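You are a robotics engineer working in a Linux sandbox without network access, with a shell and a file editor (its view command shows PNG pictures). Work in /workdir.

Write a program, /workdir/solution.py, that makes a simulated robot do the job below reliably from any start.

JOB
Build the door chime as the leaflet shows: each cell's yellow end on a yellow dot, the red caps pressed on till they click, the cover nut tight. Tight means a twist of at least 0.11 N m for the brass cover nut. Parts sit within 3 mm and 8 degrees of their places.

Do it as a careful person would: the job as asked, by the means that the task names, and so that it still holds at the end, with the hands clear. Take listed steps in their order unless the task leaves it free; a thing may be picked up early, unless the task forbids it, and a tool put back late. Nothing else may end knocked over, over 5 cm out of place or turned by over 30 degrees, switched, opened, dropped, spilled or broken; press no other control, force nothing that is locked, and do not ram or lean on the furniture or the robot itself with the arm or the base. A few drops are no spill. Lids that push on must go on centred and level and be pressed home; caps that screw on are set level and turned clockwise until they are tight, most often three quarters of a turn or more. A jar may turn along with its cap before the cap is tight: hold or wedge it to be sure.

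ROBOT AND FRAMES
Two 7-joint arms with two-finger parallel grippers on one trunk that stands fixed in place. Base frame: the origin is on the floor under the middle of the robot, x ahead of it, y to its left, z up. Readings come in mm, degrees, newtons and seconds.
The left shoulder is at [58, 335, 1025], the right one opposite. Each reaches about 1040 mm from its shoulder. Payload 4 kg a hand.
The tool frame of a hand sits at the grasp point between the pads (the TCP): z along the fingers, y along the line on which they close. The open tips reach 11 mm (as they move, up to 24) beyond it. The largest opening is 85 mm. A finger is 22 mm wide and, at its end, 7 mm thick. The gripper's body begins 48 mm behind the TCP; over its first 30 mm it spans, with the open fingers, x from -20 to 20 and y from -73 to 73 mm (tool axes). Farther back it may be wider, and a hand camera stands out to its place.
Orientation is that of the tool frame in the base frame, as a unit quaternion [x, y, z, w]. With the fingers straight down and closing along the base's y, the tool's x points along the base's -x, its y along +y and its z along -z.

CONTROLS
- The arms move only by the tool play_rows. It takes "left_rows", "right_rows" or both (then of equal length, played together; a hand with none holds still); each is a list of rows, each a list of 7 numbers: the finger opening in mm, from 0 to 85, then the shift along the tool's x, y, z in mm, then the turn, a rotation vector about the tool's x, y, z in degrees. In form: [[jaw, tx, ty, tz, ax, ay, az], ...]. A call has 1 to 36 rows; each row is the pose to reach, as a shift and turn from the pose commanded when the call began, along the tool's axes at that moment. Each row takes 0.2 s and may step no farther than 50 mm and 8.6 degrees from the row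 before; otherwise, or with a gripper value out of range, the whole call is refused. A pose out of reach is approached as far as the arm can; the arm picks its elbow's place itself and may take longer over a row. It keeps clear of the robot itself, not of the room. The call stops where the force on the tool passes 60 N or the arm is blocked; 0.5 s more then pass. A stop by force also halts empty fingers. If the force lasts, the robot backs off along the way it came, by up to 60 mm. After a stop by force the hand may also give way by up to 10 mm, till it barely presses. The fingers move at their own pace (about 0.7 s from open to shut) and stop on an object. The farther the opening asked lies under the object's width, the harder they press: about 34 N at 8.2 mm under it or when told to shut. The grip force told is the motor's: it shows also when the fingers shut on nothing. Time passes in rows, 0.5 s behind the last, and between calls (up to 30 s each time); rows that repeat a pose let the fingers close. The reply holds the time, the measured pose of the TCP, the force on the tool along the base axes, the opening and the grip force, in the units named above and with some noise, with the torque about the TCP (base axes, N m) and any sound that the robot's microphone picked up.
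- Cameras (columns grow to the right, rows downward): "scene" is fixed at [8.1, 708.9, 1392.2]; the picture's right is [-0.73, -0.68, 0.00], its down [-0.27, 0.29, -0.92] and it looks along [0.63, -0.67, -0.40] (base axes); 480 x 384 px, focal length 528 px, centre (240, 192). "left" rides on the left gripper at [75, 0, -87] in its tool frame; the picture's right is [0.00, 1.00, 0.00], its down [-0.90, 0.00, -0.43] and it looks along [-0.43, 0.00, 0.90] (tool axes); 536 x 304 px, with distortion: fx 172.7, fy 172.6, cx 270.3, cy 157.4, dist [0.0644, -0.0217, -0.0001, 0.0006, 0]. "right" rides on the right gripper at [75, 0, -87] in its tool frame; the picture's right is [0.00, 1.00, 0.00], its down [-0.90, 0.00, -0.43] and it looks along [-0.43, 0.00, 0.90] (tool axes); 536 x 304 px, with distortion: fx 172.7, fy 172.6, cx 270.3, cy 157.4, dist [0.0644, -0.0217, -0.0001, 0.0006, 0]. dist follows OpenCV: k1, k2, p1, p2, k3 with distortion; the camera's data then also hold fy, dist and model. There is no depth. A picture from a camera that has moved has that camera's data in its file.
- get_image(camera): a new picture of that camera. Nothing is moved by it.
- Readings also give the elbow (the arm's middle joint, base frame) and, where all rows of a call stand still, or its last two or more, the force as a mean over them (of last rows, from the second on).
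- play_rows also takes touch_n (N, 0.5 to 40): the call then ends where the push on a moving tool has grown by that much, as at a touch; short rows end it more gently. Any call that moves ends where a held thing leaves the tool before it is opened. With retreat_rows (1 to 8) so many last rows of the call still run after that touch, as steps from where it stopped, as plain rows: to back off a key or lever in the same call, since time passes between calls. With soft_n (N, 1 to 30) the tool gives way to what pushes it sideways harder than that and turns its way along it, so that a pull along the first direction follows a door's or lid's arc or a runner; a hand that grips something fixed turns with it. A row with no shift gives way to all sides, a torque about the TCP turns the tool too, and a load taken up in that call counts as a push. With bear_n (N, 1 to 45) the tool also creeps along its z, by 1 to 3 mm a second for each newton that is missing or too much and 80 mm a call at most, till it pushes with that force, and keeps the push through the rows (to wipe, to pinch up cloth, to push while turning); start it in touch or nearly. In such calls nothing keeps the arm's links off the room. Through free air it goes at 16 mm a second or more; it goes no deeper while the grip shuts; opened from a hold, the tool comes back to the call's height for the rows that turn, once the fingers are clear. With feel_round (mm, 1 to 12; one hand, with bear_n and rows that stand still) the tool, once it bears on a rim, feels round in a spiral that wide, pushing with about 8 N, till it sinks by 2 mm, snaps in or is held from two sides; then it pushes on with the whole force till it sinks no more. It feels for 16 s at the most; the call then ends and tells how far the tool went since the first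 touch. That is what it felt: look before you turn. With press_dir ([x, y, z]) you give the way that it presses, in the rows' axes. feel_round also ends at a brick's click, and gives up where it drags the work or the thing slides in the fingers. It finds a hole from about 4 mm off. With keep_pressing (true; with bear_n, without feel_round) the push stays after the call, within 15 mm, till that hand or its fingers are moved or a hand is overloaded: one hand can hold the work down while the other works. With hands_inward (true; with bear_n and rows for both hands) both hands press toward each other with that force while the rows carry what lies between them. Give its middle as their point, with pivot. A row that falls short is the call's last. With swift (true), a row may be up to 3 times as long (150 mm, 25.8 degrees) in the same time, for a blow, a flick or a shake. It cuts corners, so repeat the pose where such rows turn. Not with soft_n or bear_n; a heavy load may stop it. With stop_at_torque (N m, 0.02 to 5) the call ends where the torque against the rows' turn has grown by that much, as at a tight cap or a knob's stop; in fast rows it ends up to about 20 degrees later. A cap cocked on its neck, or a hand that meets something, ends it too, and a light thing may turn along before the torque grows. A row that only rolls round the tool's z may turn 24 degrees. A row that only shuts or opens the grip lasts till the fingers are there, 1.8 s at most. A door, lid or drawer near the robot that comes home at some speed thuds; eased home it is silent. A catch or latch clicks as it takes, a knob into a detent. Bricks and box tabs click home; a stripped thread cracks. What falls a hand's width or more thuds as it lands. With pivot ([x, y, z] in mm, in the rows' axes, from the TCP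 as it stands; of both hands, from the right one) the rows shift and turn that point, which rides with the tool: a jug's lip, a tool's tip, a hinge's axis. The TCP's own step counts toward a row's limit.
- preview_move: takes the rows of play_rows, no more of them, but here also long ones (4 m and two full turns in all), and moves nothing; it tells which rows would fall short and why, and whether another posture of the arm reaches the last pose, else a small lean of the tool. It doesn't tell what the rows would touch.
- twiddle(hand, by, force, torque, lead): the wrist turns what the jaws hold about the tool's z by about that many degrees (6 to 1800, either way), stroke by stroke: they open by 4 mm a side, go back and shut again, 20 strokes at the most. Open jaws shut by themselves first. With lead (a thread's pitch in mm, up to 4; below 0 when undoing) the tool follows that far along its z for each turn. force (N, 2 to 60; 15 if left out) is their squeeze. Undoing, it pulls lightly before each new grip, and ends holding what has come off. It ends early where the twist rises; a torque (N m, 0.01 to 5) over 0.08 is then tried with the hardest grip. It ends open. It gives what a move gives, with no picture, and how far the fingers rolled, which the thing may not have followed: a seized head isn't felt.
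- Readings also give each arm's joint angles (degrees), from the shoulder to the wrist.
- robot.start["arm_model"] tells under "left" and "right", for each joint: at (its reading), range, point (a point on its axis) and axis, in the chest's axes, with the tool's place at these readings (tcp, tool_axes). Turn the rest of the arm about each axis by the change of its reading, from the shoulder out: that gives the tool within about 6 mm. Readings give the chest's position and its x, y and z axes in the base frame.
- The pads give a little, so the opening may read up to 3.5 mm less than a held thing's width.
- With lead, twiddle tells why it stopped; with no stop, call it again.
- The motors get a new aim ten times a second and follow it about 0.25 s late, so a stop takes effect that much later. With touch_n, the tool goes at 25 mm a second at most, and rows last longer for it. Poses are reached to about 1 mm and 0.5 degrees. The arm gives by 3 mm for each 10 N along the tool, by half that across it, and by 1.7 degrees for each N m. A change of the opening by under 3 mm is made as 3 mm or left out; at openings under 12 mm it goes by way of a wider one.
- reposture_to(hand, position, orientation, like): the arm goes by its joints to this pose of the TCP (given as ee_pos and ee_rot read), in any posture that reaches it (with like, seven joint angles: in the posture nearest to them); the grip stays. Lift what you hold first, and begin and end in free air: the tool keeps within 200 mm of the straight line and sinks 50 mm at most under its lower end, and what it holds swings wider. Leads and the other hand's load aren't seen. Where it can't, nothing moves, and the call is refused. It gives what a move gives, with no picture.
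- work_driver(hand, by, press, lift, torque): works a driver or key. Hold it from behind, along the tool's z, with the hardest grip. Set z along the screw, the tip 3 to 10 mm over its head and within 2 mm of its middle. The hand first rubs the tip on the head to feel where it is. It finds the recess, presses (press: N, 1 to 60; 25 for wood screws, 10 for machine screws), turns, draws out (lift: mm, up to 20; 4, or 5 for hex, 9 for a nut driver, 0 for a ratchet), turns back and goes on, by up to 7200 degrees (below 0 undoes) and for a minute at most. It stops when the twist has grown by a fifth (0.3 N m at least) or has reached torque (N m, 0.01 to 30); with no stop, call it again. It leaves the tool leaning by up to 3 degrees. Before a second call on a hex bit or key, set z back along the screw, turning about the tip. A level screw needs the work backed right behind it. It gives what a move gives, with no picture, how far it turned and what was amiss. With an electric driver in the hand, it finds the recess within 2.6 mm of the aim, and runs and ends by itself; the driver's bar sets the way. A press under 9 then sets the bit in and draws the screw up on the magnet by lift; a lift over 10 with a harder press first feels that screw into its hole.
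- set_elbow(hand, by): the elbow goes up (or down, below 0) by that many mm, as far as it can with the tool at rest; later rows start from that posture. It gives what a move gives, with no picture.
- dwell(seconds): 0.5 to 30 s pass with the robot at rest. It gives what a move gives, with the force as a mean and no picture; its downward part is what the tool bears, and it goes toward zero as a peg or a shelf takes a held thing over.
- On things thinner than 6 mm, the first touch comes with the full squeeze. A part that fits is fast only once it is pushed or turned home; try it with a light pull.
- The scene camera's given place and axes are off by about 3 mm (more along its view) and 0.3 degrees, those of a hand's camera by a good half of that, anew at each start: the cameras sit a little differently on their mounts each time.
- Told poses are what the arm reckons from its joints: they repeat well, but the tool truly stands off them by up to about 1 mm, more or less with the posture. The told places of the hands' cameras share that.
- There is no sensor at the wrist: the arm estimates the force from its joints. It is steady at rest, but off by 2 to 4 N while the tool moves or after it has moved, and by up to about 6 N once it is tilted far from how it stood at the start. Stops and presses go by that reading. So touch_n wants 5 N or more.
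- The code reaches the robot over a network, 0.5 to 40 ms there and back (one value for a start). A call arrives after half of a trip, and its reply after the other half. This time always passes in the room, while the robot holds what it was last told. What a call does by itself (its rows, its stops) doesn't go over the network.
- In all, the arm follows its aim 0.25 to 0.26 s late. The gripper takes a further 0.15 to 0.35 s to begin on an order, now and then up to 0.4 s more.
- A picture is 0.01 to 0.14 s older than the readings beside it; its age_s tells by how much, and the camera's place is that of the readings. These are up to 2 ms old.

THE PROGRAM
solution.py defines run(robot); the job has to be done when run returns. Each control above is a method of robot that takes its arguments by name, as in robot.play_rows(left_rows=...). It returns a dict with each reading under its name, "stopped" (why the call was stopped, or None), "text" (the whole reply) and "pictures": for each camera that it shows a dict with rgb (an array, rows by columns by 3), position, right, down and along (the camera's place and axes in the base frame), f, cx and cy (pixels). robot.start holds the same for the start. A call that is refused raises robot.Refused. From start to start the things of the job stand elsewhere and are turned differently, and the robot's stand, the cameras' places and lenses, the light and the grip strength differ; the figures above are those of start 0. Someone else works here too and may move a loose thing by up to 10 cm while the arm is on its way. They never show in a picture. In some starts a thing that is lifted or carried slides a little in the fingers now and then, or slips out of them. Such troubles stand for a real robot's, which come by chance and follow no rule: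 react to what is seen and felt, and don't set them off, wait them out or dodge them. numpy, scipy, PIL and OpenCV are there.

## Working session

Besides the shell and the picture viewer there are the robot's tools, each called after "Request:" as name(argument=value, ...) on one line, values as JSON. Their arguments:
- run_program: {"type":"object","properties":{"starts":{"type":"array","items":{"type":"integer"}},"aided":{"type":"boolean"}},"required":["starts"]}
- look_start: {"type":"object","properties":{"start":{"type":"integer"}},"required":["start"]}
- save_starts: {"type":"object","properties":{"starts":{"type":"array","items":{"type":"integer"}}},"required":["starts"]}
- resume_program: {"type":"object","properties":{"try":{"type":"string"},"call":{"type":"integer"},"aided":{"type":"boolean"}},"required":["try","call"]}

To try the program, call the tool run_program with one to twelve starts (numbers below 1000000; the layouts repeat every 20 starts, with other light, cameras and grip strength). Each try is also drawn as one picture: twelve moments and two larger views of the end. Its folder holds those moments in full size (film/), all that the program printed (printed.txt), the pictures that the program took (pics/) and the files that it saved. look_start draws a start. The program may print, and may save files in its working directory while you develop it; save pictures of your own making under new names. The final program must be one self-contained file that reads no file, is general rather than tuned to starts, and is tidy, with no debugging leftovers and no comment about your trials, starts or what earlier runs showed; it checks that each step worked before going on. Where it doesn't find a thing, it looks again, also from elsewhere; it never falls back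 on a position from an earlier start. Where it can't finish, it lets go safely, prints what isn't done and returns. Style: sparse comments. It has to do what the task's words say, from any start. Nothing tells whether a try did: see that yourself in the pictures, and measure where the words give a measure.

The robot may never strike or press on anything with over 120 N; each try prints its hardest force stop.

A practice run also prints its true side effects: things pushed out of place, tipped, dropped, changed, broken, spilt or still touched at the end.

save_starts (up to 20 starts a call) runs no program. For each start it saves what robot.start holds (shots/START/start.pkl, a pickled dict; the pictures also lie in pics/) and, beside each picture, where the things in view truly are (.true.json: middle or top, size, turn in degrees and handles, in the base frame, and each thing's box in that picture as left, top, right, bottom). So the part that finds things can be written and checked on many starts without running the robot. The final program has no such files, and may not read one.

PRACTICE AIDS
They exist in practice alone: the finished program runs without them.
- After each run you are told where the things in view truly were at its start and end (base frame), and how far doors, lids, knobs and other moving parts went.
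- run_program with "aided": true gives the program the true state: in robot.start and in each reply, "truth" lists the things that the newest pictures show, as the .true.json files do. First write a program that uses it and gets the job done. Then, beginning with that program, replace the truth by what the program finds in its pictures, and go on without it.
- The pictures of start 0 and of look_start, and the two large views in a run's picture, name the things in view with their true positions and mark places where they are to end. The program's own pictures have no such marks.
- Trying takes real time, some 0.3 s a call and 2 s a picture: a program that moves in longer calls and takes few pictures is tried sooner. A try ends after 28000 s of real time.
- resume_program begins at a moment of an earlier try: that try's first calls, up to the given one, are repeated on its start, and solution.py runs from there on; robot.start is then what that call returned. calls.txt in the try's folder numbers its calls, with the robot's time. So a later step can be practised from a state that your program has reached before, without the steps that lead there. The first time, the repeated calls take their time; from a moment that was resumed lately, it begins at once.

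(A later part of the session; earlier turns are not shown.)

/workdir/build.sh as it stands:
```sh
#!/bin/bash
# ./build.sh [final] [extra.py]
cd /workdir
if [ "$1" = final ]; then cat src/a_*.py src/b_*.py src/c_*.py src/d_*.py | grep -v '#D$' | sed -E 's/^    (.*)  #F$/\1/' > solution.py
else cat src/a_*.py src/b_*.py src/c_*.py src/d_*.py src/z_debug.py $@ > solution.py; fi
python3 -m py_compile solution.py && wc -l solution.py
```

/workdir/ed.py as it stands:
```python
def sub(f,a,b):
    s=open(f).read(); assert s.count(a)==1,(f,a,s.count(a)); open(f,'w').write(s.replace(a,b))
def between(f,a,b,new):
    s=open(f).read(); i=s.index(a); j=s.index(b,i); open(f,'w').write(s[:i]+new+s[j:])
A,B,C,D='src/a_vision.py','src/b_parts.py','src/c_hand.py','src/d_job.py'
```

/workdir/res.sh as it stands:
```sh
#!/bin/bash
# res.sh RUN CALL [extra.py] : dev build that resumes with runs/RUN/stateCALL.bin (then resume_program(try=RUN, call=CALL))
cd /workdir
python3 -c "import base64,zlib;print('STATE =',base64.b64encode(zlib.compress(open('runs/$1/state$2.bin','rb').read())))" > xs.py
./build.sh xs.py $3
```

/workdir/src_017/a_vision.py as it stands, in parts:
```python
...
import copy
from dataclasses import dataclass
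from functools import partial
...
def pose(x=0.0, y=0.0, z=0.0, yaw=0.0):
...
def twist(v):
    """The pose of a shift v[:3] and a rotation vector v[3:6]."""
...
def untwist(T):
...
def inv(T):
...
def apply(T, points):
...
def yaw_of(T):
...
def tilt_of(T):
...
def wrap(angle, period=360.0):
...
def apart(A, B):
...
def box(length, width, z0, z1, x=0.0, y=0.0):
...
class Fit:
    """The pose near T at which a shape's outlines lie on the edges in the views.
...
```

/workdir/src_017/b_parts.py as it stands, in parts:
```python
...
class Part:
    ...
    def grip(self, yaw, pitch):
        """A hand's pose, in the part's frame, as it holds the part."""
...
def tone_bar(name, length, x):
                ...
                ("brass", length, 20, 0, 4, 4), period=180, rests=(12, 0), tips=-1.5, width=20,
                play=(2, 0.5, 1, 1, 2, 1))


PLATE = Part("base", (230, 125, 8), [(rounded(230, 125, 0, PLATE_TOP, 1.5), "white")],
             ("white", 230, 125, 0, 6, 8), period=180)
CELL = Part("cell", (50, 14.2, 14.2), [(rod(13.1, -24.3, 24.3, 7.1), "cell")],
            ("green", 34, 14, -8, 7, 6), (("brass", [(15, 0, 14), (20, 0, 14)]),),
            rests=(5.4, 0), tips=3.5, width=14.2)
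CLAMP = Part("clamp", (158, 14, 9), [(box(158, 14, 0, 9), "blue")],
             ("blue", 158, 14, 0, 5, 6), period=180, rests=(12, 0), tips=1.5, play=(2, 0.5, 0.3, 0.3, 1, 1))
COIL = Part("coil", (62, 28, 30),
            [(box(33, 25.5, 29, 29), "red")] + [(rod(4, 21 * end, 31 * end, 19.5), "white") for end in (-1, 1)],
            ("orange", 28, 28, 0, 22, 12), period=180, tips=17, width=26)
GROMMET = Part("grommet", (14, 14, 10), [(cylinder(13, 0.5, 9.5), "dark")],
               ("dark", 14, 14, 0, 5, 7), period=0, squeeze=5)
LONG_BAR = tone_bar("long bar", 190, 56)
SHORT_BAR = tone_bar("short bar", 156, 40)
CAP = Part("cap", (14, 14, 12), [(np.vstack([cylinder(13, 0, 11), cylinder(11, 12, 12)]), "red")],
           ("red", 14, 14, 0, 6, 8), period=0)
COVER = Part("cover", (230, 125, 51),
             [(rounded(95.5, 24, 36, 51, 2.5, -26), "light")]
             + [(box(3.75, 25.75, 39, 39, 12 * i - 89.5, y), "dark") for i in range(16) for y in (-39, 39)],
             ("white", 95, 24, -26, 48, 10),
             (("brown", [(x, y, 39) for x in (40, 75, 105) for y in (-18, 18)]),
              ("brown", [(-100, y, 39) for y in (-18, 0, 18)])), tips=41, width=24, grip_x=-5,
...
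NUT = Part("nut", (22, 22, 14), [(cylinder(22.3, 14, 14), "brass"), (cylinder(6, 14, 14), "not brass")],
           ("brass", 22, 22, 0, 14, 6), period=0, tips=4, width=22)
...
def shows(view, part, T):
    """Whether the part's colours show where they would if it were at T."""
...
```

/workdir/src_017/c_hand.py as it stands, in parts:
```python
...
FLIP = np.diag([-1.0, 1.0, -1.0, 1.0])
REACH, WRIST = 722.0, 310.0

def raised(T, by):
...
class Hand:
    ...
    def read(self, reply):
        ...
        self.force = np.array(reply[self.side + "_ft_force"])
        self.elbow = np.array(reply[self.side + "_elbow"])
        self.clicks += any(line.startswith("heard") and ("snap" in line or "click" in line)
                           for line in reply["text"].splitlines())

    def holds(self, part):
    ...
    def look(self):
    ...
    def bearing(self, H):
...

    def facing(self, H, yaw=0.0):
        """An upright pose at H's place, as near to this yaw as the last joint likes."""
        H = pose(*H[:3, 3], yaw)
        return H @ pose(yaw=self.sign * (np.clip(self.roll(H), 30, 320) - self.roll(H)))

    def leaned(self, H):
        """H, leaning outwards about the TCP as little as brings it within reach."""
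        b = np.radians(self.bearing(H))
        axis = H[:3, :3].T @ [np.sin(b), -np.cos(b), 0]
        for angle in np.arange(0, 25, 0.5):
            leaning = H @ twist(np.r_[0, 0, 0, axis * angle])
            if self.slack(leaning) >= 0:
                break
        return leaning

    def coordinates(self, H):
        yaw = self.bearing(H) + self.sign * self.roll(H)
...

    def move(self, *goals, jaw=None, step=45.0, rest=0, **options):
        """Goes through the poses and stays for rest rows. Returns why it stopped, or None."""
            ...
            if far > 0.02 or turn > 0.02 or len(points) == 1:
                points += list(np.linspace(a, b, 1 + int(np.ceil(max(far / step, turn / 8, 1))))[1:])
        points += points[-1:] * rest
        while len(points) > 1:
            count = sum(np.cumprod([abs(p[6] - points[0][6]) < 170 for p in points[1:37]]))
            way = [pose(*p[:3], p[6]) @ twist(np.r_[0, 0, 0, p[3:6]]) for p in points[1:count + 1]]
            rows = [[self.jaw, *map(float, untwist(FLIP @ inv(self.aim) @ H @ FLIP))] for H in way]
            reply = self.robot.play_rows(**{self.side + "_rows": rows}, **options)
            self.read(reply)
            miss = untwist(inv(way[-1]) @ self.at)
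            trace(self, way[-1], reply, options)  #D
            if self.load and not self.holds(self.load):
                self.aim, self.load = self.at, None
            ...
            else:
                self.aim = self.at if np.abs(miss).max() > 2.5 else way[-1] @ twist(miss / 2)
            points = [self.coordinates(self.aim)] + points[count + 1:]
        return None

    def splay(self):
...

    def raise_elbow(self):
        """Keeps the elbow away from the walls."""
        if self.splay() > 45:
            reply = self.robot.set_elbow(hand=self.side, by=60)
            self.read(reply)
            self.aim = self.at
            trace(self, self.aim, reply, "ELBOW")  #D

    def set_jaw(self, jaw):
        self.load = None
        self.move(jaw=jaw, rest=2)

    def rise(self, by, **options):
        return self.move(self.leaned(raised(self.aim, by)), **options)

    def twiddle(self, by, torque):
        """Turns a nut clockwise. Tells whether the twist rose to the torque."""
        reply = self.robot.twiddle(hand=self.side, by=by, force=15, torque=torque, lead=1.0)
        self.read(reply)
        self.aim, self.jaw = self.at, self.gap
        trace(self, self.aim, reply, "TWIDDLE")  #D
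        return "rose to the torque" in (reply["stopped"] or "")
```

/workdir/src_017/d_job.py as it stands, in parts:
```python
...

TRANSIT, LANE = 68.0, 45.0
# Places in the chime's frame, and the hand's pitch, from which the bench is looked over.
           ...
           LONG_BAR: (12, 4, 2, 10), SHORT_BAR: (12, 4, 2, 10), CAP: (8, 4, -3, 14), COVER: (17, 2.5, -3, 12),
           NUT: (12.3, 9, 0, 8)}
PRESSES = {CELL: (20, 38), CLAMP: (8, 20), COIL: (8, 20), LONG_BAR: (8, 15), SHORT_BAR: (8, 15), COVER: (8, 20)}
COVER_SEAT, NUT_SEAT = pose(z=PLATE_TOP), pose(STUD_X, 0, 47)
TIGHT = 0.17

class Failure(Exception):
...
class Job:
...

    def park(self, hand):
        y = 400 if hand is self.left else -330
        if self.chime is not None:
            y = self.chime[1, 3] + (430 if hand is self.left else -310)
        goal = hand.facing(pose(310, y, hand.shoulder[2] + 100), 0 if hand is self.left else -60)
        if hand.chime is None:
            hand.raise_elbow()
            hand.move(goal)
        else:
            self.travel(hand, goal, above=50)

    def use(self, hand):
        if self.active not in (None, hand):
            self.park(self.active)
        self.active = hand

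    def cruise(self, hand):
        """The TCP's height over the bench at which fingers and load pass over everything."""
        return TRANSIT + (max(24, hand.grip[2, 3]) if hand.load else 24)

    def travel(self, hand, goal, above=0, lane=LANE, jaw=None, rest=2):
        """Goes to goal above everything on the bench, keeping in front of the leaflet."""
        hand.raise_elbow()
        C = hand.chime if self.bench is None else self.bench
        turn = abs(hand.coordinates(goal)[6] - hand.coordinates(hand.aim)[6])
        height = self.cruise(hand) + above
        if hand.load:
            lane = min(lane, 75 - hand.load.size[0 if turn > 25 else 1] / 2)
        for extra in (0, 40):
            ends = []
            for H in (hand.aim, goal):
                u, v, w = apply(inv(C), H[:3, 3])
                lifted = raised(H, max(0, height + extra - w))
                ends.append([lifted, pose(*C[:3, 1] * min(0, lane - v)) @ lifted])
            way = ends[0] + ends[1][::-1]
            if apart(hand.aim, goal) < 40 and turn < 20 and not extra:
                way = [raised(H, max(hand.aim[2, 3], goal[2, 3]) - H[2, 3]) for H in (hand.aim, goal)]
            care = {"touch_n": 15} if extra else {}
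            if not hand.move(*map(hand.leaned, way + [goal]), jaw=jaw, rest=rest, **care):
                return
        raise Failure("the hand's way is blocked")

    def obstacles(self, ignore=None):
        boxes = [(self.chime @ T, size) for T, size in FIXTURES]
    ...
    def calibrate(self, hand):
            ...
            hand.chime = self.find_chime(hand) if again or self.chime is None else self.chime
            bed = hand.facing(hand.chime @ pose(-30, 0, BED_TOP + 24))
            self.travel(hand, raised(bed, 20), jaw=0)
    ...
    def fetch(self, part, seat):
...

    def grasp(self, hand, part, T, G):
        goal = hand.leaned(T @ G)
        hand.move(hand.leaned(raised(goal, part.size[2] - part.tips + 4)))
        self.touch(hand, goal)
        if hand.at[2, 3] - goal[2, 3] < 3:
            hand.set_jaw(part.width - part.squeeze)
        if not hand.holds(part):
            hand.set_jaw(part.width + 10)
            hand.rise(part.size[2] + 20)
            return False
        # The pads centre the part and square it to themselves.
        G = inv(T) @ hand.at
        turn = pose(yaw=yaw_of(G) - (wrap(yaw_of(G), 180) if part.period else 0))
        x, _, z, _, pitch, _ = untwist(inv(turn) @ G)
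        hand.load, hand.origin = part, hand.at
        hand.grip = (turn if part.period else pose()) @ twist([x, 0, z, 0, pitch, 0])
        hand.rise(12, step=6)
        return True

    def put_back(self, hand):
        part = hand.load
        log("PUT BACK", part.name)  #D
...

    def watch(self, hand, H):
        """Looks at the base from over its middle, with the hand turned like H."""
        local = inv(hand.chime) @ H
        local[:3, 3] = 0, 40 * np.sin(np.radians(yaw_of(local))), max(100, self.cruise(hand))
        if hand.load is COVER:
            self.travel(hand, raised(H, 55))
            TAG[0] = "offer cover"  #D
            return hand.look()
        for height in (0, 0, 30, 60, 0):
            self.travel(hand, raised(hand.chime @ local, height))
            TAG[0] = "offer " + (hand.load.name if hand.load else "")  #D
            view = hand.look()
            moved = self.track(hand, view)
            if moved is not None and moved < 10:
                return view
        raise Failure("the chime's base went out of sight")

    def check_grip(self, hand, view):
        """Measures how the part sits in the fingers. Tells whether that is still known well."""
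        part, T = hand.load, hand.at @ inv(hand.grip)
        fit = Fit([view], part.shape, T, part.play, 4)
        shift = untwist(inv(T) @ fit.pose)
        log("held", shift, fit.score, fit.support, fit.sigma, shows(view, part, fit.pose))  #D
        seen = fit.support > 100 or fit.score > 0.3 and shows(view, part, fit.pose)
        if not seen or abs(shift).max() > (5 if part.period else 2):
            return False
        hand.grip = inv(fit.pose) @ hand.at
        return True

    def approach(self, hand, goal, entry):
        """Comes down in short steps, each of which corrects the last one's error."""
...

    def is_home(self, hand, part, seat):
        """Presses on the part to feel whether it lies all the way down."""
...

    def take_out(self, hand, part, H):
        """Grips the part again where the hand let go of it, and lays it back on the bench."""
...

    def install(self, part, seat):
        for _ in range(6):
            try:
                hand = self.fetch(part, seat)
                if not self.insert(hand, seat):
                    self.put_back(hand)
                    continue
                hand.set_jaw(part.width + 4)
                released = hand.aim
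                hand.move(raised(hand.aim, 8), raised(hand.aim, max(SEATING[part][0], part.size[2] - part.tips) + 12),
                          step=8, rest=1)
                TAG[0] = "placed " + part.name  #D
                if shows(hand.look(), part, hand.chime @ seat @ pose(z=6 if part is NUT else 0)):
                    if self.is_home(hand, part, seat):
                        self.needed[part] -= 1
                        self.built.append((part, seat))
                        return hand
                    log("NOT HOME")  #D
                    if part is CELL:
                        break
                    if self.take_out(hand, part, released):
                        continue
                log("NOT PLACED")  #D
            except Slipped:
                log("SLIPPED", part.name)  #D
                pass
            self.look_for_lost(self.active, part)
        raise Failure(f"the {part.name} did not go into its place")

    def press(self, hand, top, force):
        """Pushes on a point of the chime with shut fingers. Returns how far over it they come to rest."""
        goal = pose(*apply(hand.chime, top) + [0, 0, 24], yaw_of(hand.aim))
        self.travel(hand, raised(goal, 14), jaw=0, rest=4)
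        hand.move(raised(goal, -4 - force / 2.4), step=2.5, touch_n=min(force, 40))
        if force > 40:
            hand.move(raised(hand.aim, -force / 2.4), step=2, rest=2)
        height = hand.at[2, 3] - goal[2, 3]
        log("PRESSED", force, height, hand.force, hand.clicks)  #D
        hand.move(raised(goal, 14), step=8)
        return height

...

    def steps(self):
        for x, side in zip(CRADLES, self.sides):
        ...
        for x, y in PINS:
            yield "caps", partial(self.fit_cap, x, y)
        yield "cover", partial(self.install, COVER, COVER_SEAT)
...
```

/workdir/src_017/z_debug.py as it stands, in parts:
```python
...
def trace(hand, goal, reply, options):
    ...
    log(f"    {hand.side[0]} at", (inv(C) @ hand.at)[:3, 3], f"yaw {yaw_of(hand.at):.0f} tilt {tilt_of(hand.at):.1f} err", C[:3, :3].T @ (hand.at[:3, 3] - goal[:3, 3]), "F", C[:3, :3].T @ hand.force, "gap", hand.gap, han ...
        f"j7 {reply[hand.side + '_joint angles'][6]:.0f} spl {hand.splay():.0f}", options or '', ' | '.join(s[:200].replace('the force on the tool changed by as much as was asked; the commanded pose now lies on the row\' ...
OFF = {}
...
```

View /workdir/mine/o.png

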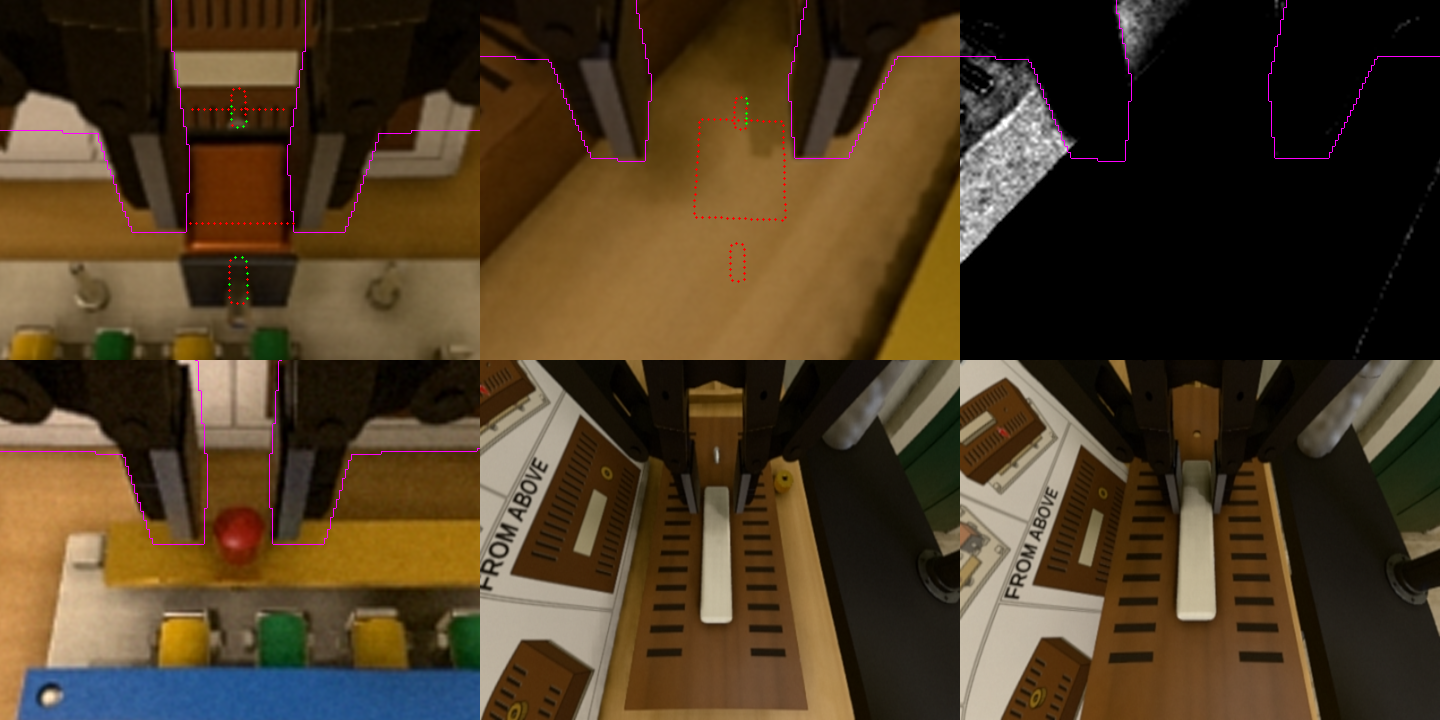

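```bash
cd /workdir && f() { sed -E 's/^\[ *[0-9]+ (c[0-9]+)\] /\1 /; s/ +/ /g; s/err \[[^]]*\] F \[[^]]*\]//' | cut -c1-${1:-260}; }; awk '/STEP/{n++} n==6' runs/017_start0/log.txt | grep -vE "view" | f 130 | head -30; grep -h "held" runs/017_start*/log.txt | sed -E 's/^.*held //; s/ +/ /g' | awk '{print}' | grep -v "thing" | awk -F'[][]' '{split($2,a," "); if (a[1]>2||a[1]<-2||a[2]>1||a[2]<-1) print $0}' | cut -c1-120
```

```text
c168 STEP coil
c168 plan coil right 8.82 [202.12 84.78 0. ] [ 0. 0. 40.58 0. 0. 0. ]
c169 r at [191.01 39.49 92.1 ] yaw 104 tilt 0.0  gap 36.0 0.0 j7 -68 spl -96 
c170 r at [201.89 85.46 75.8 ] yaw 96 tilt 0.2  gap 36.0 0.0 j7 -76 spl -88 
c171 seen [ 0.83 -1.13 -0. 0. -0. -1.54] [0.7204301075268817]
c172 r at [200.9 85.97 57.9 ] yaw 95 tilt 0.5  gap 36.0 0.0 j7 -77 spl -92 
c173 r at [201.19 85.67 40.7 ] yaw 94 tilt 0.2  gap 36.0 0.1 j7 -76 spl -94 {'touch_n': 7} 
c174 r at [201.29 85.67 40.5 ] yaw 94 tilt 0.3  gap 27.2 31.0 j7 -76 spl -95 
c175 r at [201.5 85.77 52.6 ] yaw 94 tilt 0.2  gap 27.2 30.7 j7 -77 spl -93 
c176 r at [ 76.42 40.43 108.7 ] yaw -101 tilt 0.1  gap 26.8 30.5 j7 61 spl -18 
c177 r at [ 0.31 40.29 108.1 ] yaw 1 tilt 0.1  gap 26.8 31.2 j7 150 spl 19 
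c178 chime [-0.62 0.48 0.05] 1.0 303 [0.06 0.04 0.03] -0.3
c178 held [ 1.56 0.14 0. -0. 0. 0. ] 0.2 14 [0.3 0.16 0. 0. 0. 0. ] True
c178 PUT BACK coil
c179 r at [124.58 39.84 109.2 ] yaw -164 tilt 0.3  gap 26.8 30.7 j7 8 spl -45 
c180 r at [201.89 84.6 60.5 ] yaw 95 tilt 0.2  gap 26.8 31.7 j7 -77 spl -92 
c181 r at [201.5 85.6 48.9] yaw 95 tilt 0.2  gap 26.8 31.2 j7 -76 spl -93 {'touch_n': 7} stopped in row 7 (right hand): TOUCH
c182 r at [201.5 85.6 48.9] yaw 95 tilt 0.2  gap 36.0 0.0 j7 -76 spl -93 
c183 r at [202. 85.2 98.8] yaw 95 tilt 0.2  gap 36.0 0.1 j7 -79 spl -82 
c183 plan coil right 8.88 [201.89 85.16 0. ] [ 0. 0. 40.58 0. 0. 0. ]
c184 r at [202.59 84.79 75.3 ] yaw 94 tilt 0.2  gap 36.0 0.1 j7 -78 spl -87 
c185 seen [ 0.37 -0.12 -0. 0. -0. -1.03] [0.7096774193548387]
c186 r at [201.69 84.9 58. ] yaw 94 tilt 0.1  gap 36.0 0.1 j7 -78 spl -91 
c187 r at [200.5 85.52 40.2 ] yaw 93 tilt 0.1  gap 36.0 0.1 j7 -78 spl -93 {'touch_n': 7} 
c188 r at [200.5 85.52 40.3 ] yaw 93 tilt 0.1  gap 27.2 30.2 j7 -78 spl -93 
c189 r at [201.71 86.2 52.7 ] yaw 93 tilt 0.1  gap 27.2 30.2 j7 -78 spl -91 
c190 r at [ 76.67 39.58 107.7 ] yaw -101 tilt 0.3  gap 27.2 30.2 j7 60 spl -14 
c191 r at [ -0.03 39.72 108.5 ] yaw 1 tilt 0.1  gap 27.2 30.0 j7 149 spl 23 
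c192 chime [ 0.16 -0.23 0.01] 0.99 302 [0.06 0.04 0.03] -0.39
c192 held [-1.62 -0.16 -0. 0. 0. 0. ] 0.53 40 [0.11 0.2 0. 0. 0. 0. ] True
[-0.21 -5.51 -1.03 -6.47 0.23 0.3 ] 0.95 818 [0.07 0.07 0.07 0.08 0.1 0.03] True
[ 0.43 -5.76 -1.33 -6.92 0.08 0.31] 0.96 818 [0.07 0.07 0.07 0.08 0.1 0.03] True
[ 0.73 -6.56 -1.01 -7.61 0.06 0.31] 0.95 810 [0.07 0.07 0.08 0.08 0.1 0.03] True
[ 0.33 -6.18 -1.16 -7.3 0.05 0.24] 0.95 818 [0.07 0.07 0.07 0.08 0.1 0.03] True
[ 0.17 -6.94 -1.16 -7.69 -0.04 0.34] 0.95 809 [0.07 0.07 0.08 0.08 0.1 0.03] True
[ 0.64 -7.08 -0.94 -8.12 0.22 0.34] 0.95 807 [0.07 0.07 0.07 0.08 0.1 0.03] True
[ 2.16 0.16 0. -0. 0. -0. ] 0.76 28 [0.19 0.13 0. 0. 0. 0. ] True
[-2.05 -0.77 -0.01 0.04 -0.32 -0.13] 0.94 119 [0.13 0.07 0.3 0.3 0.6 0.06] True
[ 2.4 -0.11 0. 0. -0. 0. ] 0.71 22 [0.2 0.11 0. 0. 0. 0. ] True
```

```bash
cd /workdir && f() { sed -E 's/^\[ *[0-9]+ (c[0-9]+)\] /\1 /; s/ +/ /g; s/err \[[^]]*\] F \[[^]]*\]//' | cut -c1-${1:-260}; }; awk '/STEP/{n++} n==16' runs/017_start10/log.txt | f 130 | head -32; cat > t21.py <<'E'
from t9 import *
import re
ims=[]
ns=[int(m) for m in re.findall(r'view (\d+) \w+ offer',open('runs/017_start10/log.txt').read())]
for n in (ns[-6],ns[-5],ns[-3],ns[-2]):
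    v=load('017_start10',n); ims.append(draw(v,[(PLATE.shape,v.C)],1.3))
cv2.imwrite('mine/o.png',tile(ims,2,1.0))
E
python3 t21.py
```

```text
c378 STEP caps
c378 plan cap left 71.2 [-347.64 131.03 -0. ] [ 0. 5.4 27.36 -10.21 -10.21 -89.58]
c379 l at [-231.4 7.32 91.6 ] yaw 165 tilt 7.9  gap 24.1 0.0 j7 16 spl -84 
c380 l at [-354.01 126.21 58.5 ] yaw -90 tilt 12.9  gap 24.1 0.1 j7 -61 spl -124 
c381 view 73 left hover cap
c381 seen [-0.35 -1.33 -0. -0. 0. -0. ] [1.0]
c382 l at [-352.12 126.91 41.7 ] yaw -90 tilt 13.0  gap 24.1 0.0 j7 -60 spl -126 
c383 l at [-352.42 127.31 26.4 ] yaw -90 tilt 12.9  gap 24.1 0.2 j7 -59 spl -129 {'touch_n': 7} 
c384 l at [-352.42 127.21 26.5 ] yaw -90 tilt 12.9  gap 14.0 24.1 j7 -59 spl -129 
c385 l at [-353.42 126.81 39.5 ] yaw -90 tilt 12.9  gap 14.0 24.5 j7 -60 spl -126 
c386 l at [-134.16 40.9 97.6 ] yaw 103 tilt 12.9  gap 13.7 23.9 j7 58 spl -54 
c387 l at [ 0.04 41.33 99.8 ] yaw 0 tilt 13.2  gap 13.7 23.9 j7 140 spl -6 
c388 view 74 left offer cap
c388 chime [-0.04 -0.04 -0.15] 1.0 63 [0.11 1.17 0.14] 0.2
c389 l at [ 0.04 40.13 99.7 ] yaw 0 tilt 12.7  gap 13.7 23.1 j7 140 spl -6 
c390 view 75 left offer cap
c390 chime [ 0.39 -0.21 -0.24] 1.0 68 [0.09 0.98 0.12] 0.35
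c391 l at [ -0.16 40.33 130.5 ] yaw -0 tilt 12.9  gap 13.7 23.8 j7 141 spl -4 
c392 view 76 left offer cap
c392 chime [ 0.4 -0.06 -0.15] 1.0 77 [0.09 0.78 0.11] 0.07
c393 l at [ 0.24 40.23 160.2 ] yaw -0 tilt 12.9  gap 13.7 24.2 j7 141 spl -3 
c394 view 77 left offer cap
c394 chime [ 0.43 0.23 -0.17] 0.99 71 [0.11 0.64 0.13] 0.1
c395 l at [ 0.14 40.73 99.9 ] yaw 0 tilt 12.9  gap 13.7 23.5 j7 139 spl -3 
c396 view 78 left offer cap
c396 chime [ 0.05 -0. -0.14] 1.0 62 [0.12 3. 0.15] 0.22
c396 PUT BACK cap
c397 l at [-216.66 40.15 96.2 ] yaw 166 tilt 12.7  gap 13.7 23.9 j7 12 spl -77 
c398 l at [-352.62 127.01 46.3 ] yaw -90 tilt 12.8  gap 13.7 24.4 j7 -60 spl -127 
c399 l at [-353.02 126.71 26.4 ] yaw -90 tilt 12.7  gap 13.7 23.7 j7 -59 spl -130 {'touch_n': 7} 
c400 l at [-352.92 126.71 26.4 ] yaw -90 tilt 12.7  gap 23.5 0.0 j7 -59 spl -130 
c401 l at [-352.62 126.71 58.5 ] yaw -90 tilt 12.8  gap 23.5 0.1 j7 -61 spl -123 
```

View /workdir/mine/o.png

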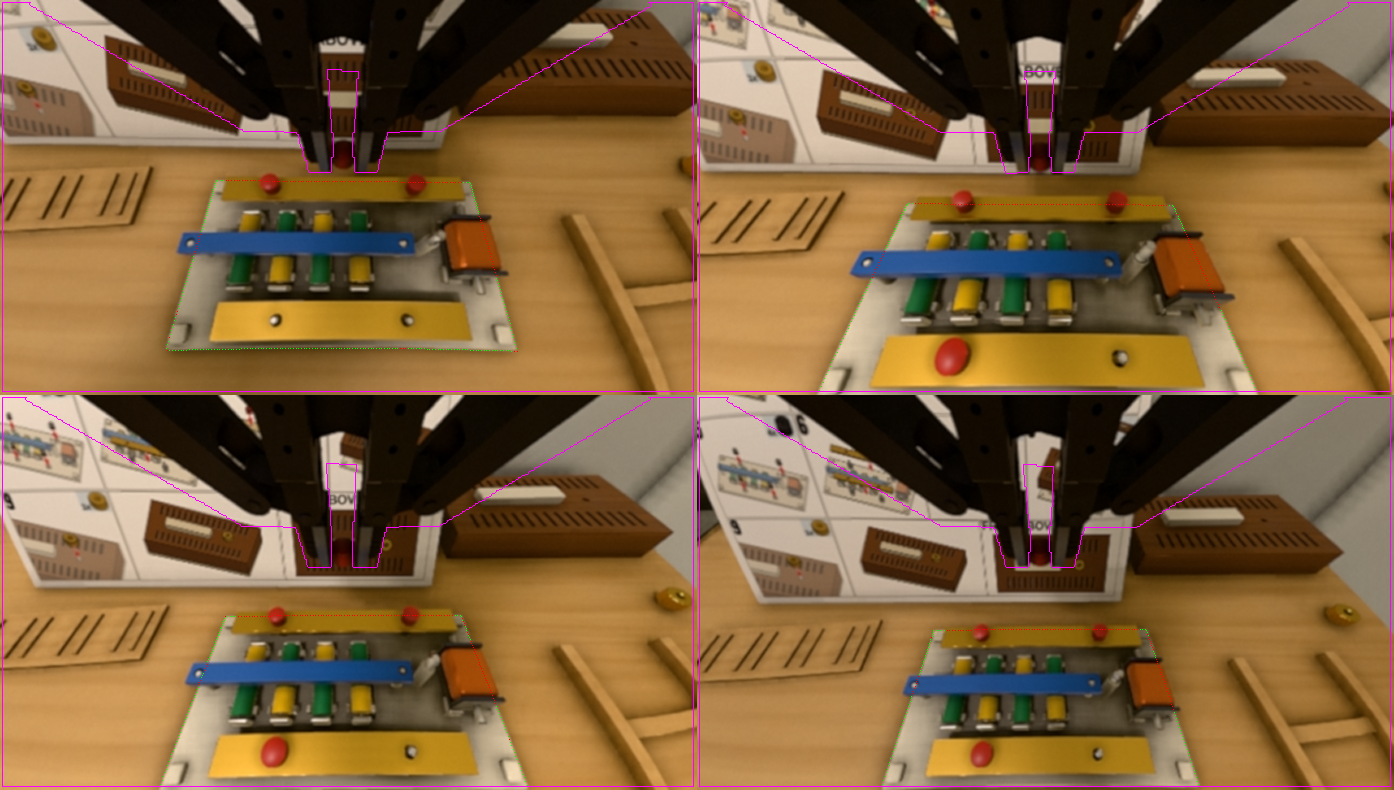

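```bash
cd /workdir
python3 - <<'E'
from ed import *
# ---- hand
sub(C,'''        self.elbow = np.array(reply[self.side + "_elbow"])
''','''        self.elbow = np.array(reply[self.side + "_elbow"])
        self.joints = np.array(reply[self.side + "_joint angles"])
''')
between(C,'    def facing(','    def coordinates(','''    def facing(self, H, yaw=0.0):
        """An upright pose at H's place, as near to this yaw as the last joint likes."""
        roll = wrap(self.sign * (yaw - self.bearing(H)) - 80) + 80
        return pose(*H[:3, 3], self.bearing(H) + self.sign * max(roll, 30))

    def leaned(self, H):
        """H, leaning outwards about the fingertips as little as brings it within reach."""
        b = np.radians(self.bearing(H))
        axis = H[:3, :3].T @ [np.sin(b), -np.cos(b), 0]
        for angle in np.arange(0, 25, 0.5):
            leaning = H @ pose(z=-TIPS) @ twist(np.r_[0, 0, 0, axis * angle]) @ pose(z=TIPS)
            if self.slack(leaning) >= 0:
                break
        return leaning

''')
sub(C,'REACH, WRIST = 722.0, 310.0','REACH, WRIST, TIPS = 722.0, 310.0, 24.0')
sub(C,'''                self.aim = self.at if np.abs(miss).max() > 2.5 else way[-1] @ twist(miss / 2)
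''','''                self.aim = self.at if np.abs(miss).max() > 2.5 else way[-1] @ twist(miss / 2)
                if np.linalg.norm(miss[:3]) > 15 or np.linalg.norm(miss[3:]) > 8:
                    return "the arm fell short"
''')
sub(C,'''far / step, turn / 8, 1''','''far / step, turn / 8, 1''')
sub(C,'''            count = sum(np.cumprod([abs(p[6] - points[0][6]) < 170 for p in points[1:37]]))
''','''            count = sum(np.cumprod([abs(p[6] - points[0][6]) < 170 for p in points[1:37]]))
''')
sub(C,'''            points = [self.coordinates(self.aim)] + points[count + 1:]
''','''            points = points[count:]
            if len(points) > 1 and np.abs(miss).max() > 0.5:
                points = [self.coordinates(self.aim)] + points
''')
between(C,'    def raise_elbow(','    def set_jaw(','''    def raise_elbow(self):
        """Keeps the elbow away from the walls."""
        if self.splay() > 45:
            self.follow(self.robot.set_elbow(hand=self.side, by=60))

    def wound_up(self):
        return self.splay() > 110 or np.abs(self.joints[[0, 2, 4]]).max() > 135

    def unwind(self):
        """Brings the joints back to an upright posture, with the tool where it is."""
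        tool = self.at @ FLIP
        like = [-self.sign * self.bearing(self.at), 15, 0, 80, 0, 85, 170 - self.roll(self.at)]
        self.follow(self.robot.reposture_to(hand=self.side, position=tool[:3, 3].tolist(), like=list(map(float, like)),
                                            orientation=Rotation.from_matrix(tool[:3, :3]).as_quat().tolist()))

    def follow(self, reply):
        self.read(reply)
        self.aim = self.at
        trace(self, self.aim, reply, "FOLLOW")  #D

''')
sub(C,'''        self.read(reply)
        self.aim, self.jaw = self.at, self.gap
        trace(self, self.aim, reply, "TWIDDLE")  #D
''','''        self.follow(reply)
        self.jaw = self.gap
''')
sub('src/z_debug.py','''f"j7 {reply[hand.side + '_joint angles'][6]:.0f} spl''','''f"j {' '.join('%.0f' % a for a in reply[hand.side + '_joint angles'])} spl''')
# ---- job
sub(D,'TRANSIT, LANE = 68.0, 45.0','TRANSIT, LANE = 72.0, 45.0')
between(D,'    def park(','    def obstacles(','''    def park(self, hand):
        y = 400 if hand is self.left else -330
        if self.chime is not None:
            y = self.chime[1, 3] + (430 if hand is self.left else -310)
        goal = hand.facing(pose(400, y, hand.shoulder[2] + 80), 0 if hand is self.left else -60)
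        if hand.chime is None:
            hand.raise_elbow()
            hand.move(goal)
        else:
            self.travel(hand, goal, above=50)

    def use(self, hand):
        if self.active not in (None, hand):
            self.park(self.active)
        self.active = hand

    def cruise(self, hand):
        """The TCP's height over the bench at which fingers and load pass over everything."""
        if not hand.load:
            return TRANSIT + TIPS
        underside = apply(inv(hand.grip), box(*hand.load.size[:2], 0, 0))
        return TRANSIT + max(TIPS, hand.grip[2, 3], -underside[:, 2].min())

    def unwind(self, hand):
        """Sets the arm's posture right, high over the bench's front on the arm's own side."""
        H = pose(430, 0.8 * hand.shoulder[1], hand.shoulder[2] + 90)
        H = hand.facing(H, hand.bearing(H) + hand.sign * hand.roll(hand.aim))
        hand.move(*self.route(hand, H, 50, LANE), touch_n=20)
        if np.linalg.norm(hand.at[:3, 3] - H[:3, 3]) < 60:
            with suppress(self.robot.Refused):
                hand.unwind()

    def route(self, hand, goal, above, lane):
        """Poses that lead to goal above everything on the bench, keeping in front of the leaflet."""
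        C = hand.chime if self.bench is None else self.bench
        turn = abs(hand.coordinates(goal)[6] - hand.coordinates(hand.aim)[6])
        if hand.load:
            lane = min(lane, 75 - hand.load.size[0 if turn > 25 else 1] / 2)
        ends = []
        for H in (hand.aim, goal):
            _, v, w = apply(inv(C), H[:3, 3])
            lifted = raised(H, max(0, self.cruise(hand) + above - w))
            ends.append([lifted, pose(*C[:3, 1] * min(0, lane - v)) @ lifted])
        way = ends[0] + ends[1][::-1]
        if apart(hand.aim, goal) < 40 and turn < 20 and not above:
            way = [raised(H, max(hand.aim[2, 3], goal[2, 3]) - H[2, 3]) for H in (hand.aim, goal)]
        return [hand.leaned(H) for H in way + [goal]]

    def travel(self, hand, goal, above=0, lane=LANE, jaw=None, rest=2):
        hand.raise_elbow()
        for again in range(3):
            if hand.wound_up() and apart(hand.aim, goal) > 40 or again == 2:
                self.unwind(hand)
            care = {"touch_n": 15} if again else {}
            if not hand.move(*self.route(hand, goal, above + 40 * bool(again), lane), jaw=jaw, rest=rest,
                             step=32 if hand.load else 45, **care):
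                return
        raise Failure("the hand's way is blocked")

''')
sub(A,'from dataclasses import','from contextlib import suppress\nfrom dataclasses import')
sub(D,'BED_TOP + 24))','BED_TOP + TIPS))')
between(D,'    def grasp(','    def put_back(','''    def grasp(self, hand, part, T, G):
        goal = hand.leaned(T @ G)
        goal = raised(goal, 0.2 * tilt_of(inv(T @ G) @ goal))
        hand.move(hand.leaned(raised(goal, part.size[2] - part.tips + 4)))
        self.touch(hand, goal)
        if hand.at[2, 3] - goal[2, 3] < 3:
            hand.set_jaw(part.width - part.squeeze)
        if not hand.holds(part):
            hand.set_jaw(part.width + 10)
            hand.rise(part.size[2] + 20)
            return False
        # The pads centre the part and square it to themselves; a long part keeps most of its roll.
        G = inv(T) @ hand.at @ pose(z=-TIPS)
        turn = pose(yaw=yaw_of(G) - (wrap(yaw_of(G), 180) if part.period else 0))
        x, _, z, roll, pitch, _ = untwist(inv(turn) @ G)
        G = twist([x, 0, z, 0.7 * roll if part.play[3] else 0, pitch, 0]) @ pose(z=TIPS)
        hand.load, hand.origin, hand.grip = part, hand.at, turn @ G if part.period else G
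        hand.rise(12, step=6)
        return True

''')
between(D,'    def watch(','    def approach(','''    def watch(self, hand, H):
        """Looks at the base from over its middle, with the hand turned like H."""
        if hand.load is COVER:
            self.travel(hand, raised(H, 55))
            TAG[0] = "offer cover"  #D
            return hand.look()
        yaw = yaw_of(inv(hand.chime) @ H)
        height = max(100, self.cruise(hand))
        for reach, up in ((40, 0), (40, 0), (20, 30), (0, 60), (40, 0)):
            self.travel(hand, hand.chime @ pose(0, reach * np.sin(np.radians(yaw)), height + up, yaw))
            TAG[0] = "offer " + (hand.load.name if hand.load else "")  #D
            view = hand.look()
            moved = self.track(hand, view)
            if moved is not None and moved < 10:
                return view
        raise Failure("the chime's base went out of sight")

    def check_grip(self, hand, view):
        """Measures how the part sits in the fingers. Tells whether that is still known well."""
        part, T = hand.load, hand.at @ inv(hand.grip)
        fit = Fit([view], part.shape, T, part.play, 4)
        shift = untwist(inv(T) @ fit.pose)
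        log("held", shift, fit.score, fit.support, fit.sigma, shows(view, part, fit.pose))  #D
        plain = fit.support > 100 and fit.score > 0.6
        likely = fit.score > 0.3 and shows(view, part, fit.pose) and abs(shift).max() < (5 if part.period else 2)
        if plain or likely:
            hand.grip = inv(fit.pose) @ hand.at
        return plain or likely

''')
sub(B,'play=(2, 0.5, 1, 1, 2, 1))\nNUT','play=(2, 2, 1, 3, 2, 1))\nNUT')
between(D,'    def is_home(','    def take_out(','''    def push_home(self, hand, part, seat, clicks):
        """Presses on the part until it is down or clicks. Returns how far it then stands over its seat."""
        slack, force = PRESSES[part]
        top = apply(hand.chime @ seat, [part.grip_x, 0, part.size[2]])
        over = hand.leaned(pose(*top + [0, 0, TIPS + 16], yaw_of(hand.aim)))
        self.travel(hand, over, jaw=8 if part is GROMMET else 0, rest=4)
        hand.move(raised(over, -23), step=2.5, touch_n=8)
        for pushed in range(0, 49, 6):
            height = apply(hand.at, [0, 0, -TIPS])[2] - 0.15 * tilt_of(over) - top[2]
            log("PRESSED", part.name, pushed, height, hand.force, hand.clicks - clicks)  #D
            down = hand.clicks > clicks or height < -2.5 if part is CAP else height < slack / 2
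            if down or hand.force[2] > force or pushed == 48 or hand.move(raised(hand.aim, -6), step=3, rest=1):
                break
        hand.rise(pushed + 16 - min(height, 0), step=10)
        return height

''')
between(D,'    def install(','    def steps(','''    def install(self, part, seat):
        for _ in range(6):
            try:
                hand = self.fetch(part, seat)
                clicks = hand.clicks
                if not self.insert(hand, seat):
                    self.put_back(hand)
                    continue
                hand.set_jaw(part.width + 4)
                released = hand.aim
                hand.move(raised(hand.aim, 8), hand.leaned(raised(hand.aim, part.size[2] - part.tips + 16)), step=8)
                for again in range(3):
                    height = self.push_home(hand, part, seat, clicks)
                    home = hand.clicks > clicks if part is CAP else abs(height + 1) < PRESSES[part][0] + 1
                    if home:
                        self.needed[part] -= 1
                        self.built.append((part, seat))
                        return hand
                    if part not in (CELL, CAP) or height < -2.5:
                        break
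                    self.watch(hand, hand.aim)
                log("NOT HOME", height)  #D
                if height > -2.5:
                    # A cell or a cap that is partly in would lift the base with it.
                    if part in (CELL, CAP):
                        break
                    if self.take_out(hand, part, released):
                        continue
            except Slipped:
                log("SLIPPED", part.name)  #D
                pass
            self.look_for_lost(self.active, part)
        raise Failure(f"the {part.name} did not go into its place")

    # ------------------------------------------------------------ the steps

    def fit_nut(self):
        hand = self.install(NUT, raised(NUT_SEAT, THREAD))
        yaw = hand.bearing(hand.aim) + hand.sign * (150 + 50 * hand.sign)
        height = THREAD
        for _ in range(8):
            self.travel(hand, pose(*apply(hand.chime @ NUT_SEAT, [0, 0, 55]), yaw), jaw=32)
            TAG[0] = "nut"  #D
            self.track(hand, hand.look())
            goal = pose(*apply(hand.chime @ NUT_SEAT, [0, 0, NUT.tips + TIPS]), yaw)
            self.approach(hand, raised(goal, height), 10)
            self.touch(hand, raised(goal, height), step=3)
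            tight = hand.twiddle(720, TIGHT)
            height = float(np.clip(hand.at[2, 3] - goal[2, 3], 1, THREAD))
            hand.move(raised(hand.aim, 24), jaw=32, step=8)
            if tight:
                height = self.push_home(hand, NUT, NUT_SEAT, hand.clicks)
                TAG[0] = "tight"; hand.move(raised(hand.aim, 10), jaw=32, rest=3); self.track(hand, hand.look())  #D
                if abs(height) < 2:
                    return
        raise Failure("the nut is not tight")

''')
sub(D,'''partial(self.fit_cap, x, y)''','''partial(self.install, CAP, pose(x, y, 28))''')
sub(D,'NUT: (12.3, 9, 0, 8)}','NUT: (5.6, 2.3, -6, 8)}')
between(D,'PRESSES = ','COVER_SEAT,','''# How far over its seat a part may stand once it is pressed, and the hardest press that it may get.
PRESSES = {CELL: (1, 38), CLAMP: (1.5, 15), COIL: (1.5, 15), GROMMET: (2, 12), LONG_BAR: (1.5, 12),
           SHORT_BAR: (1.5, 12), CAP: (1, 45), COVER: (1.5, 15), NUT: (2.5, -9)}
''')
sub(D,'TIGHT = 0.17','THREAD, TIGHT = 6.7, 0.17')
sub(C,'step=45.0, rest=0','step=45.0, rest=0')
E
grep -n "def rise" -A2 src/c_hand.py; cat > xp.py <<'E'
_r0 = restore
def restore(job):
    n = _r0(job)
    job.left.read(job.robot.start); job.right.read(job.robot.start)
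    log('joints', job.left.joints, job.right.joints)
    return n
E
./res.sh 017_start12 370 xp.py
```

```text
164:    def rise(self, by, **options):
165-        return self.move(self.leaned(raised(self.aim, by)), **options)
166-
1285 solution.py
```

```bash
cd /workdir && python3 - <<'E'
from ed import *
sub(C,'''            points = points[count:]
            if len(points) > 1 and np.abs(miss).max() > 0.5:
                points = [self.coordinates(self.aim)] + points
''','''            points = [self.coordinates(self.aim)] + points[count:] * (count + 1 < len(points))
''')
E
./res.sh 017_start12 370 xp.py
```

```text
1283 solution.py
```

Request:
resume_program(try="017_start12", call=370)

```text
start 12: the program crashed; ended at 554 s after 2 calls; force stops 0; side effects: none; picture: runs/018_start12/film.png
truly, at the start (base frame, mm): rubber grommet middle [510.0, 382.0, 910.0], turned 59.0 degrees; green chime cell middle [562.0, 323.0, 917.0], turned -89.0 degrees; rubber grommet middle [472.0, 188.0, 910.0], turned -156.0 degrees; green chime cell middle [563.0, 278.0, 917.0], turned -89.0 degrees; rubber grommet middle [454.0, 156.0, 910.0], turned -84.0 degrees; green chime cell middle [563.0, 233.0, 917.0], turned -89.0 degrees; rubber grommet middle [414.0, 40.0, 910.0], turned -147.0 degrees; green chime cell middle [564.0, 188.0, 917.0], turned -89.0 degrees; long tone bar middle [535.0, -240.0, 919.0], turned -98.0 degrees; short tone bar middle [485.0, -233.0, 919.0], turned -98.0 degrees; blue cell clamp middle [437.0, -226.0, 921.0], turned -98.0 degrees; striker coil middle [606.0, -226.0, 920.0], turned 97.0 degrees; brown chime cover middle [727.0, -222.0, 930.0], turned -90.0 degrees; red push cap middle [442.0, 388.0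, 911.0], turned -111.0 degrees; red push cap middle [702.0, 403.0, 911.0], turned 135.0 degrees; red push cap middle [438.0, 101.0, 911.0], turned 179.0 degrees
truly, at the end (base frame, mm): rubber grommet middle [479.0, -21.0, 924.0], turned 24.0 degrees; green chime cell middle [524.0, 7.0, 923.0], turned 90.0 degrees; rubber grommet middle [569.0, -36.0, 924.0], turned -157.0 degrees; green chime cell middle [524.0, 35.0, 923.0], turned -90.0 degrees; rubber grommet middle [478.0, 58.0, 924.0], turned -67.0 degrees; green chime cell middle [523.0, 91.0, 923.0], turned -89.0 degrees; rubber grommet middle [567.0, 76.0, 924.0], turned -148.0 degrees; green chime cell middle [524.0, 62.0, 923.0], turned 91.0 degrees; long tone bar middle [568.0, 19.0, 931.0], turned -90.0 degrees; short tone bar middle [478.0, 19.0, 931.0], turned -89.0 degrees; blue cell clamp middle [523.0, 49.0, 935.0], turned -90.0 degrees; striker coil middle [524.0, -71.0, 928.0], turned 91.0 degrees; brown chime cover middle [727.0, -222.0, 930.0], turned -90.0 degrees; red push cap middle [478.0, 59.0, 939.0], turned -143.0 degrees; red push cap middle [702.0, 403.0, 911.0], turned 135.0 degrees; red push cap middle [569.0, -37.0, 939.0], turned 180.0 degrees
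Traceback (most recent call last):
  File "solution.py", line 1221, in run
    todo[0][1]()
    ~~~~~~~~~~^^
  File "solution.py", line 1134, in install
    hand = self.fetch(part, seat)
  File "solution.py", line 919, in fetch
    self.travel(hand, raised(T @ G, part.size[2] - part.tips + 22), jaw=part.width + 10)
    ~~~~~~~~~~~^^^^^^^^^^^^^^^^^^^^^^^^^^^^^^^^^^^^^^^^^^^^^^^^^^^^^^^^^^^^^^^^^^^^^^^^^
  File "solution.py", line 723, in travel
    self.unwind(hand)
    ~~~~~~~~~~~^^^^^^
  File "solution.py", line 698, in unwind
    hand.move(*self.route(hand, H, 50, LANE), touch_n=20)
    ~~~~~~~~~^^^^^^^^^^^^^^^^^^^^^^^^^^^^^^^^^^^^^^^^^^^^
  File "solution.py", line 579, in move
    points = [self.coordinates(self.aim)] + points[count:] * (count + 1 < len(points))
                                            ~~~~~~~~~~~~~~~^~~~~~~~~~~~~~~~~~~~~~~~~~~
TypeError: can't multiply sequence by non-int of type 'numpy.bool'
```

```bash
cd /workdir; cat runs/018_start12/log.txt | cut -c1-220; python3 - <<'E'
from ed import *
sub(C,'count = sum(np.cumprod([abs(p[6] - points[0][6]) < 170 for p in points[1:37]]))','count = int(np.cumprod([abs(p[6] - points[0][6]) < 170 for p in points[1:37]]).sum())')
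E
./res.sh 017_start12 370 xp.py
```

```text
[ 726 c370] joints [173.6 -48.  103.2  82.1  46.4  85.9 110.4] [  6.8  -8.6  -1.2  99.9  -0.5  88.5 111.9]
[ 726 c370] STEP caps
[ 726 c370] plan cap left 19.02 [-381.84  184.26   -0.  ] [  0.     1.67  26.21  -3.14  -3.14 -89.96]
[ 727 c371]     l at [-40.24 -45.59  77.1 ] yaw 1 tilt 0.4 err [0. 0. 0.] F [1.01 1.49 1.3 ] gap 0.0 22.7 j 175 -45 109 82 42 83 114 spl 169 FOLLOW 
[ 738 c372]     l at [-250.9   -88.86  208.4 ] yaw 24 tilt 0.3 err [-0.49  1.1  -1.1 ] F [ 0.7  -0.21  0.5 ] gap 0.0 23.1 j 129 -28 90 86 27 94 118 spl 154 {'touch_n': 20} 
1283 solution.py
```

Request:
resume_program(try="017_start12", call=370)

```text
start 12: the program ran to its end; ended at 889 s after 116 calls; force stops 0; side effects: none; picture: runs/019_start12/film.png
truly, at the start (base frame, mm): rubber grommet middle [510.0, 382.0, 910.0], turned 59.0 degrees; green chime cell middle [562.0, 323.0, 917.0], turned -89.0 degrees; rubber grommet middle [472.0, 188.0, 910.0], turned -156.0 degrees; green chime cell middle [563.0, 278.0, 917.0], turned -89.0 degrees; rubber grommet middle [454.0, 156.0, 910.0], turned -84.0 degrees; green chime cell middle [563.0, 233.0, 917.0], turned -89.0 degrees; rubber grommet middle [414.0, 40.0, 910.0], turned -147.0 degrees; green chime cell middle [564.0, 188.0, 917.0], turned -89.0 degrees; long tone bar middle [535.0, -240.0, 919.0], turned -98.0 degrees; short tone bar middle [485.0, -233.0, 919.0], turned -98.0 degrees; blue cell clamp middle [437.0, -226.0, 921.0], turned -98.0 degrees; striker coil middle [606.0, -226.0, 920.0], turned 97.0 degrees; brown chime cover middle [727.0, -222.0, 930.0], turned -90.0 degrees; red push cap middle [442.0, 388.0, 911.0], turned -111.0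 degrees; red push cap middle [702.0, 403.0, 911.0], turned 135.0 degrees; red push cap middle [438.0, 101.0, 911.0], turned 179.0 degrees
truly, at the end (base frame, mm): green chime cell middle [524.0, 7.0, 923.0], turned 90.0 degrees; green chime cell middle [524.0, 35.0, 923.0], turned -90.0 degrees; green chime cell middle [523.0, 91.0, 923.0], turned -89.0 degrees; green chime cell middle [524.0, 63.0, 923.0], turned 90.0 degrees; long tone bar middle [568.0, 19.0, 931.0], turned -90.0 degrees; short tone bar middle [478.0, 19.0, 931.0], turned -89.0 degrees; blue cell clamp middle [523.0, 49.0, 935.0], turned -90.0 degrees; striker coil middle [524.0, -71.0, 928.0], turned 90.0 degrees; brown chime cover middle [523.0, 20.0, 938.0], turned -90.0 degrees; red push cap middle [478.0, 59.0, 939.0], turned -143.0 degrees; red push cap middle [479.0, -21.0, 939.0], turned -135.0 degrees; red push cap middle [569.0, -36.0, 939.0], turned 180.0 degrees; red push cap middle [568.0, 76.0, 939.0], turned -19.0 degrees; brass cover nut middle [524.0, -38.0, 959.0], turned 46.0 degrees; brass latch bolt middle [468.0, 440.0, 919.0], turned -90.0 degrees; steel thumb nut middle [468.0, 499.0, 912.0], turned -90.0 degrees
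The chime is built.
```

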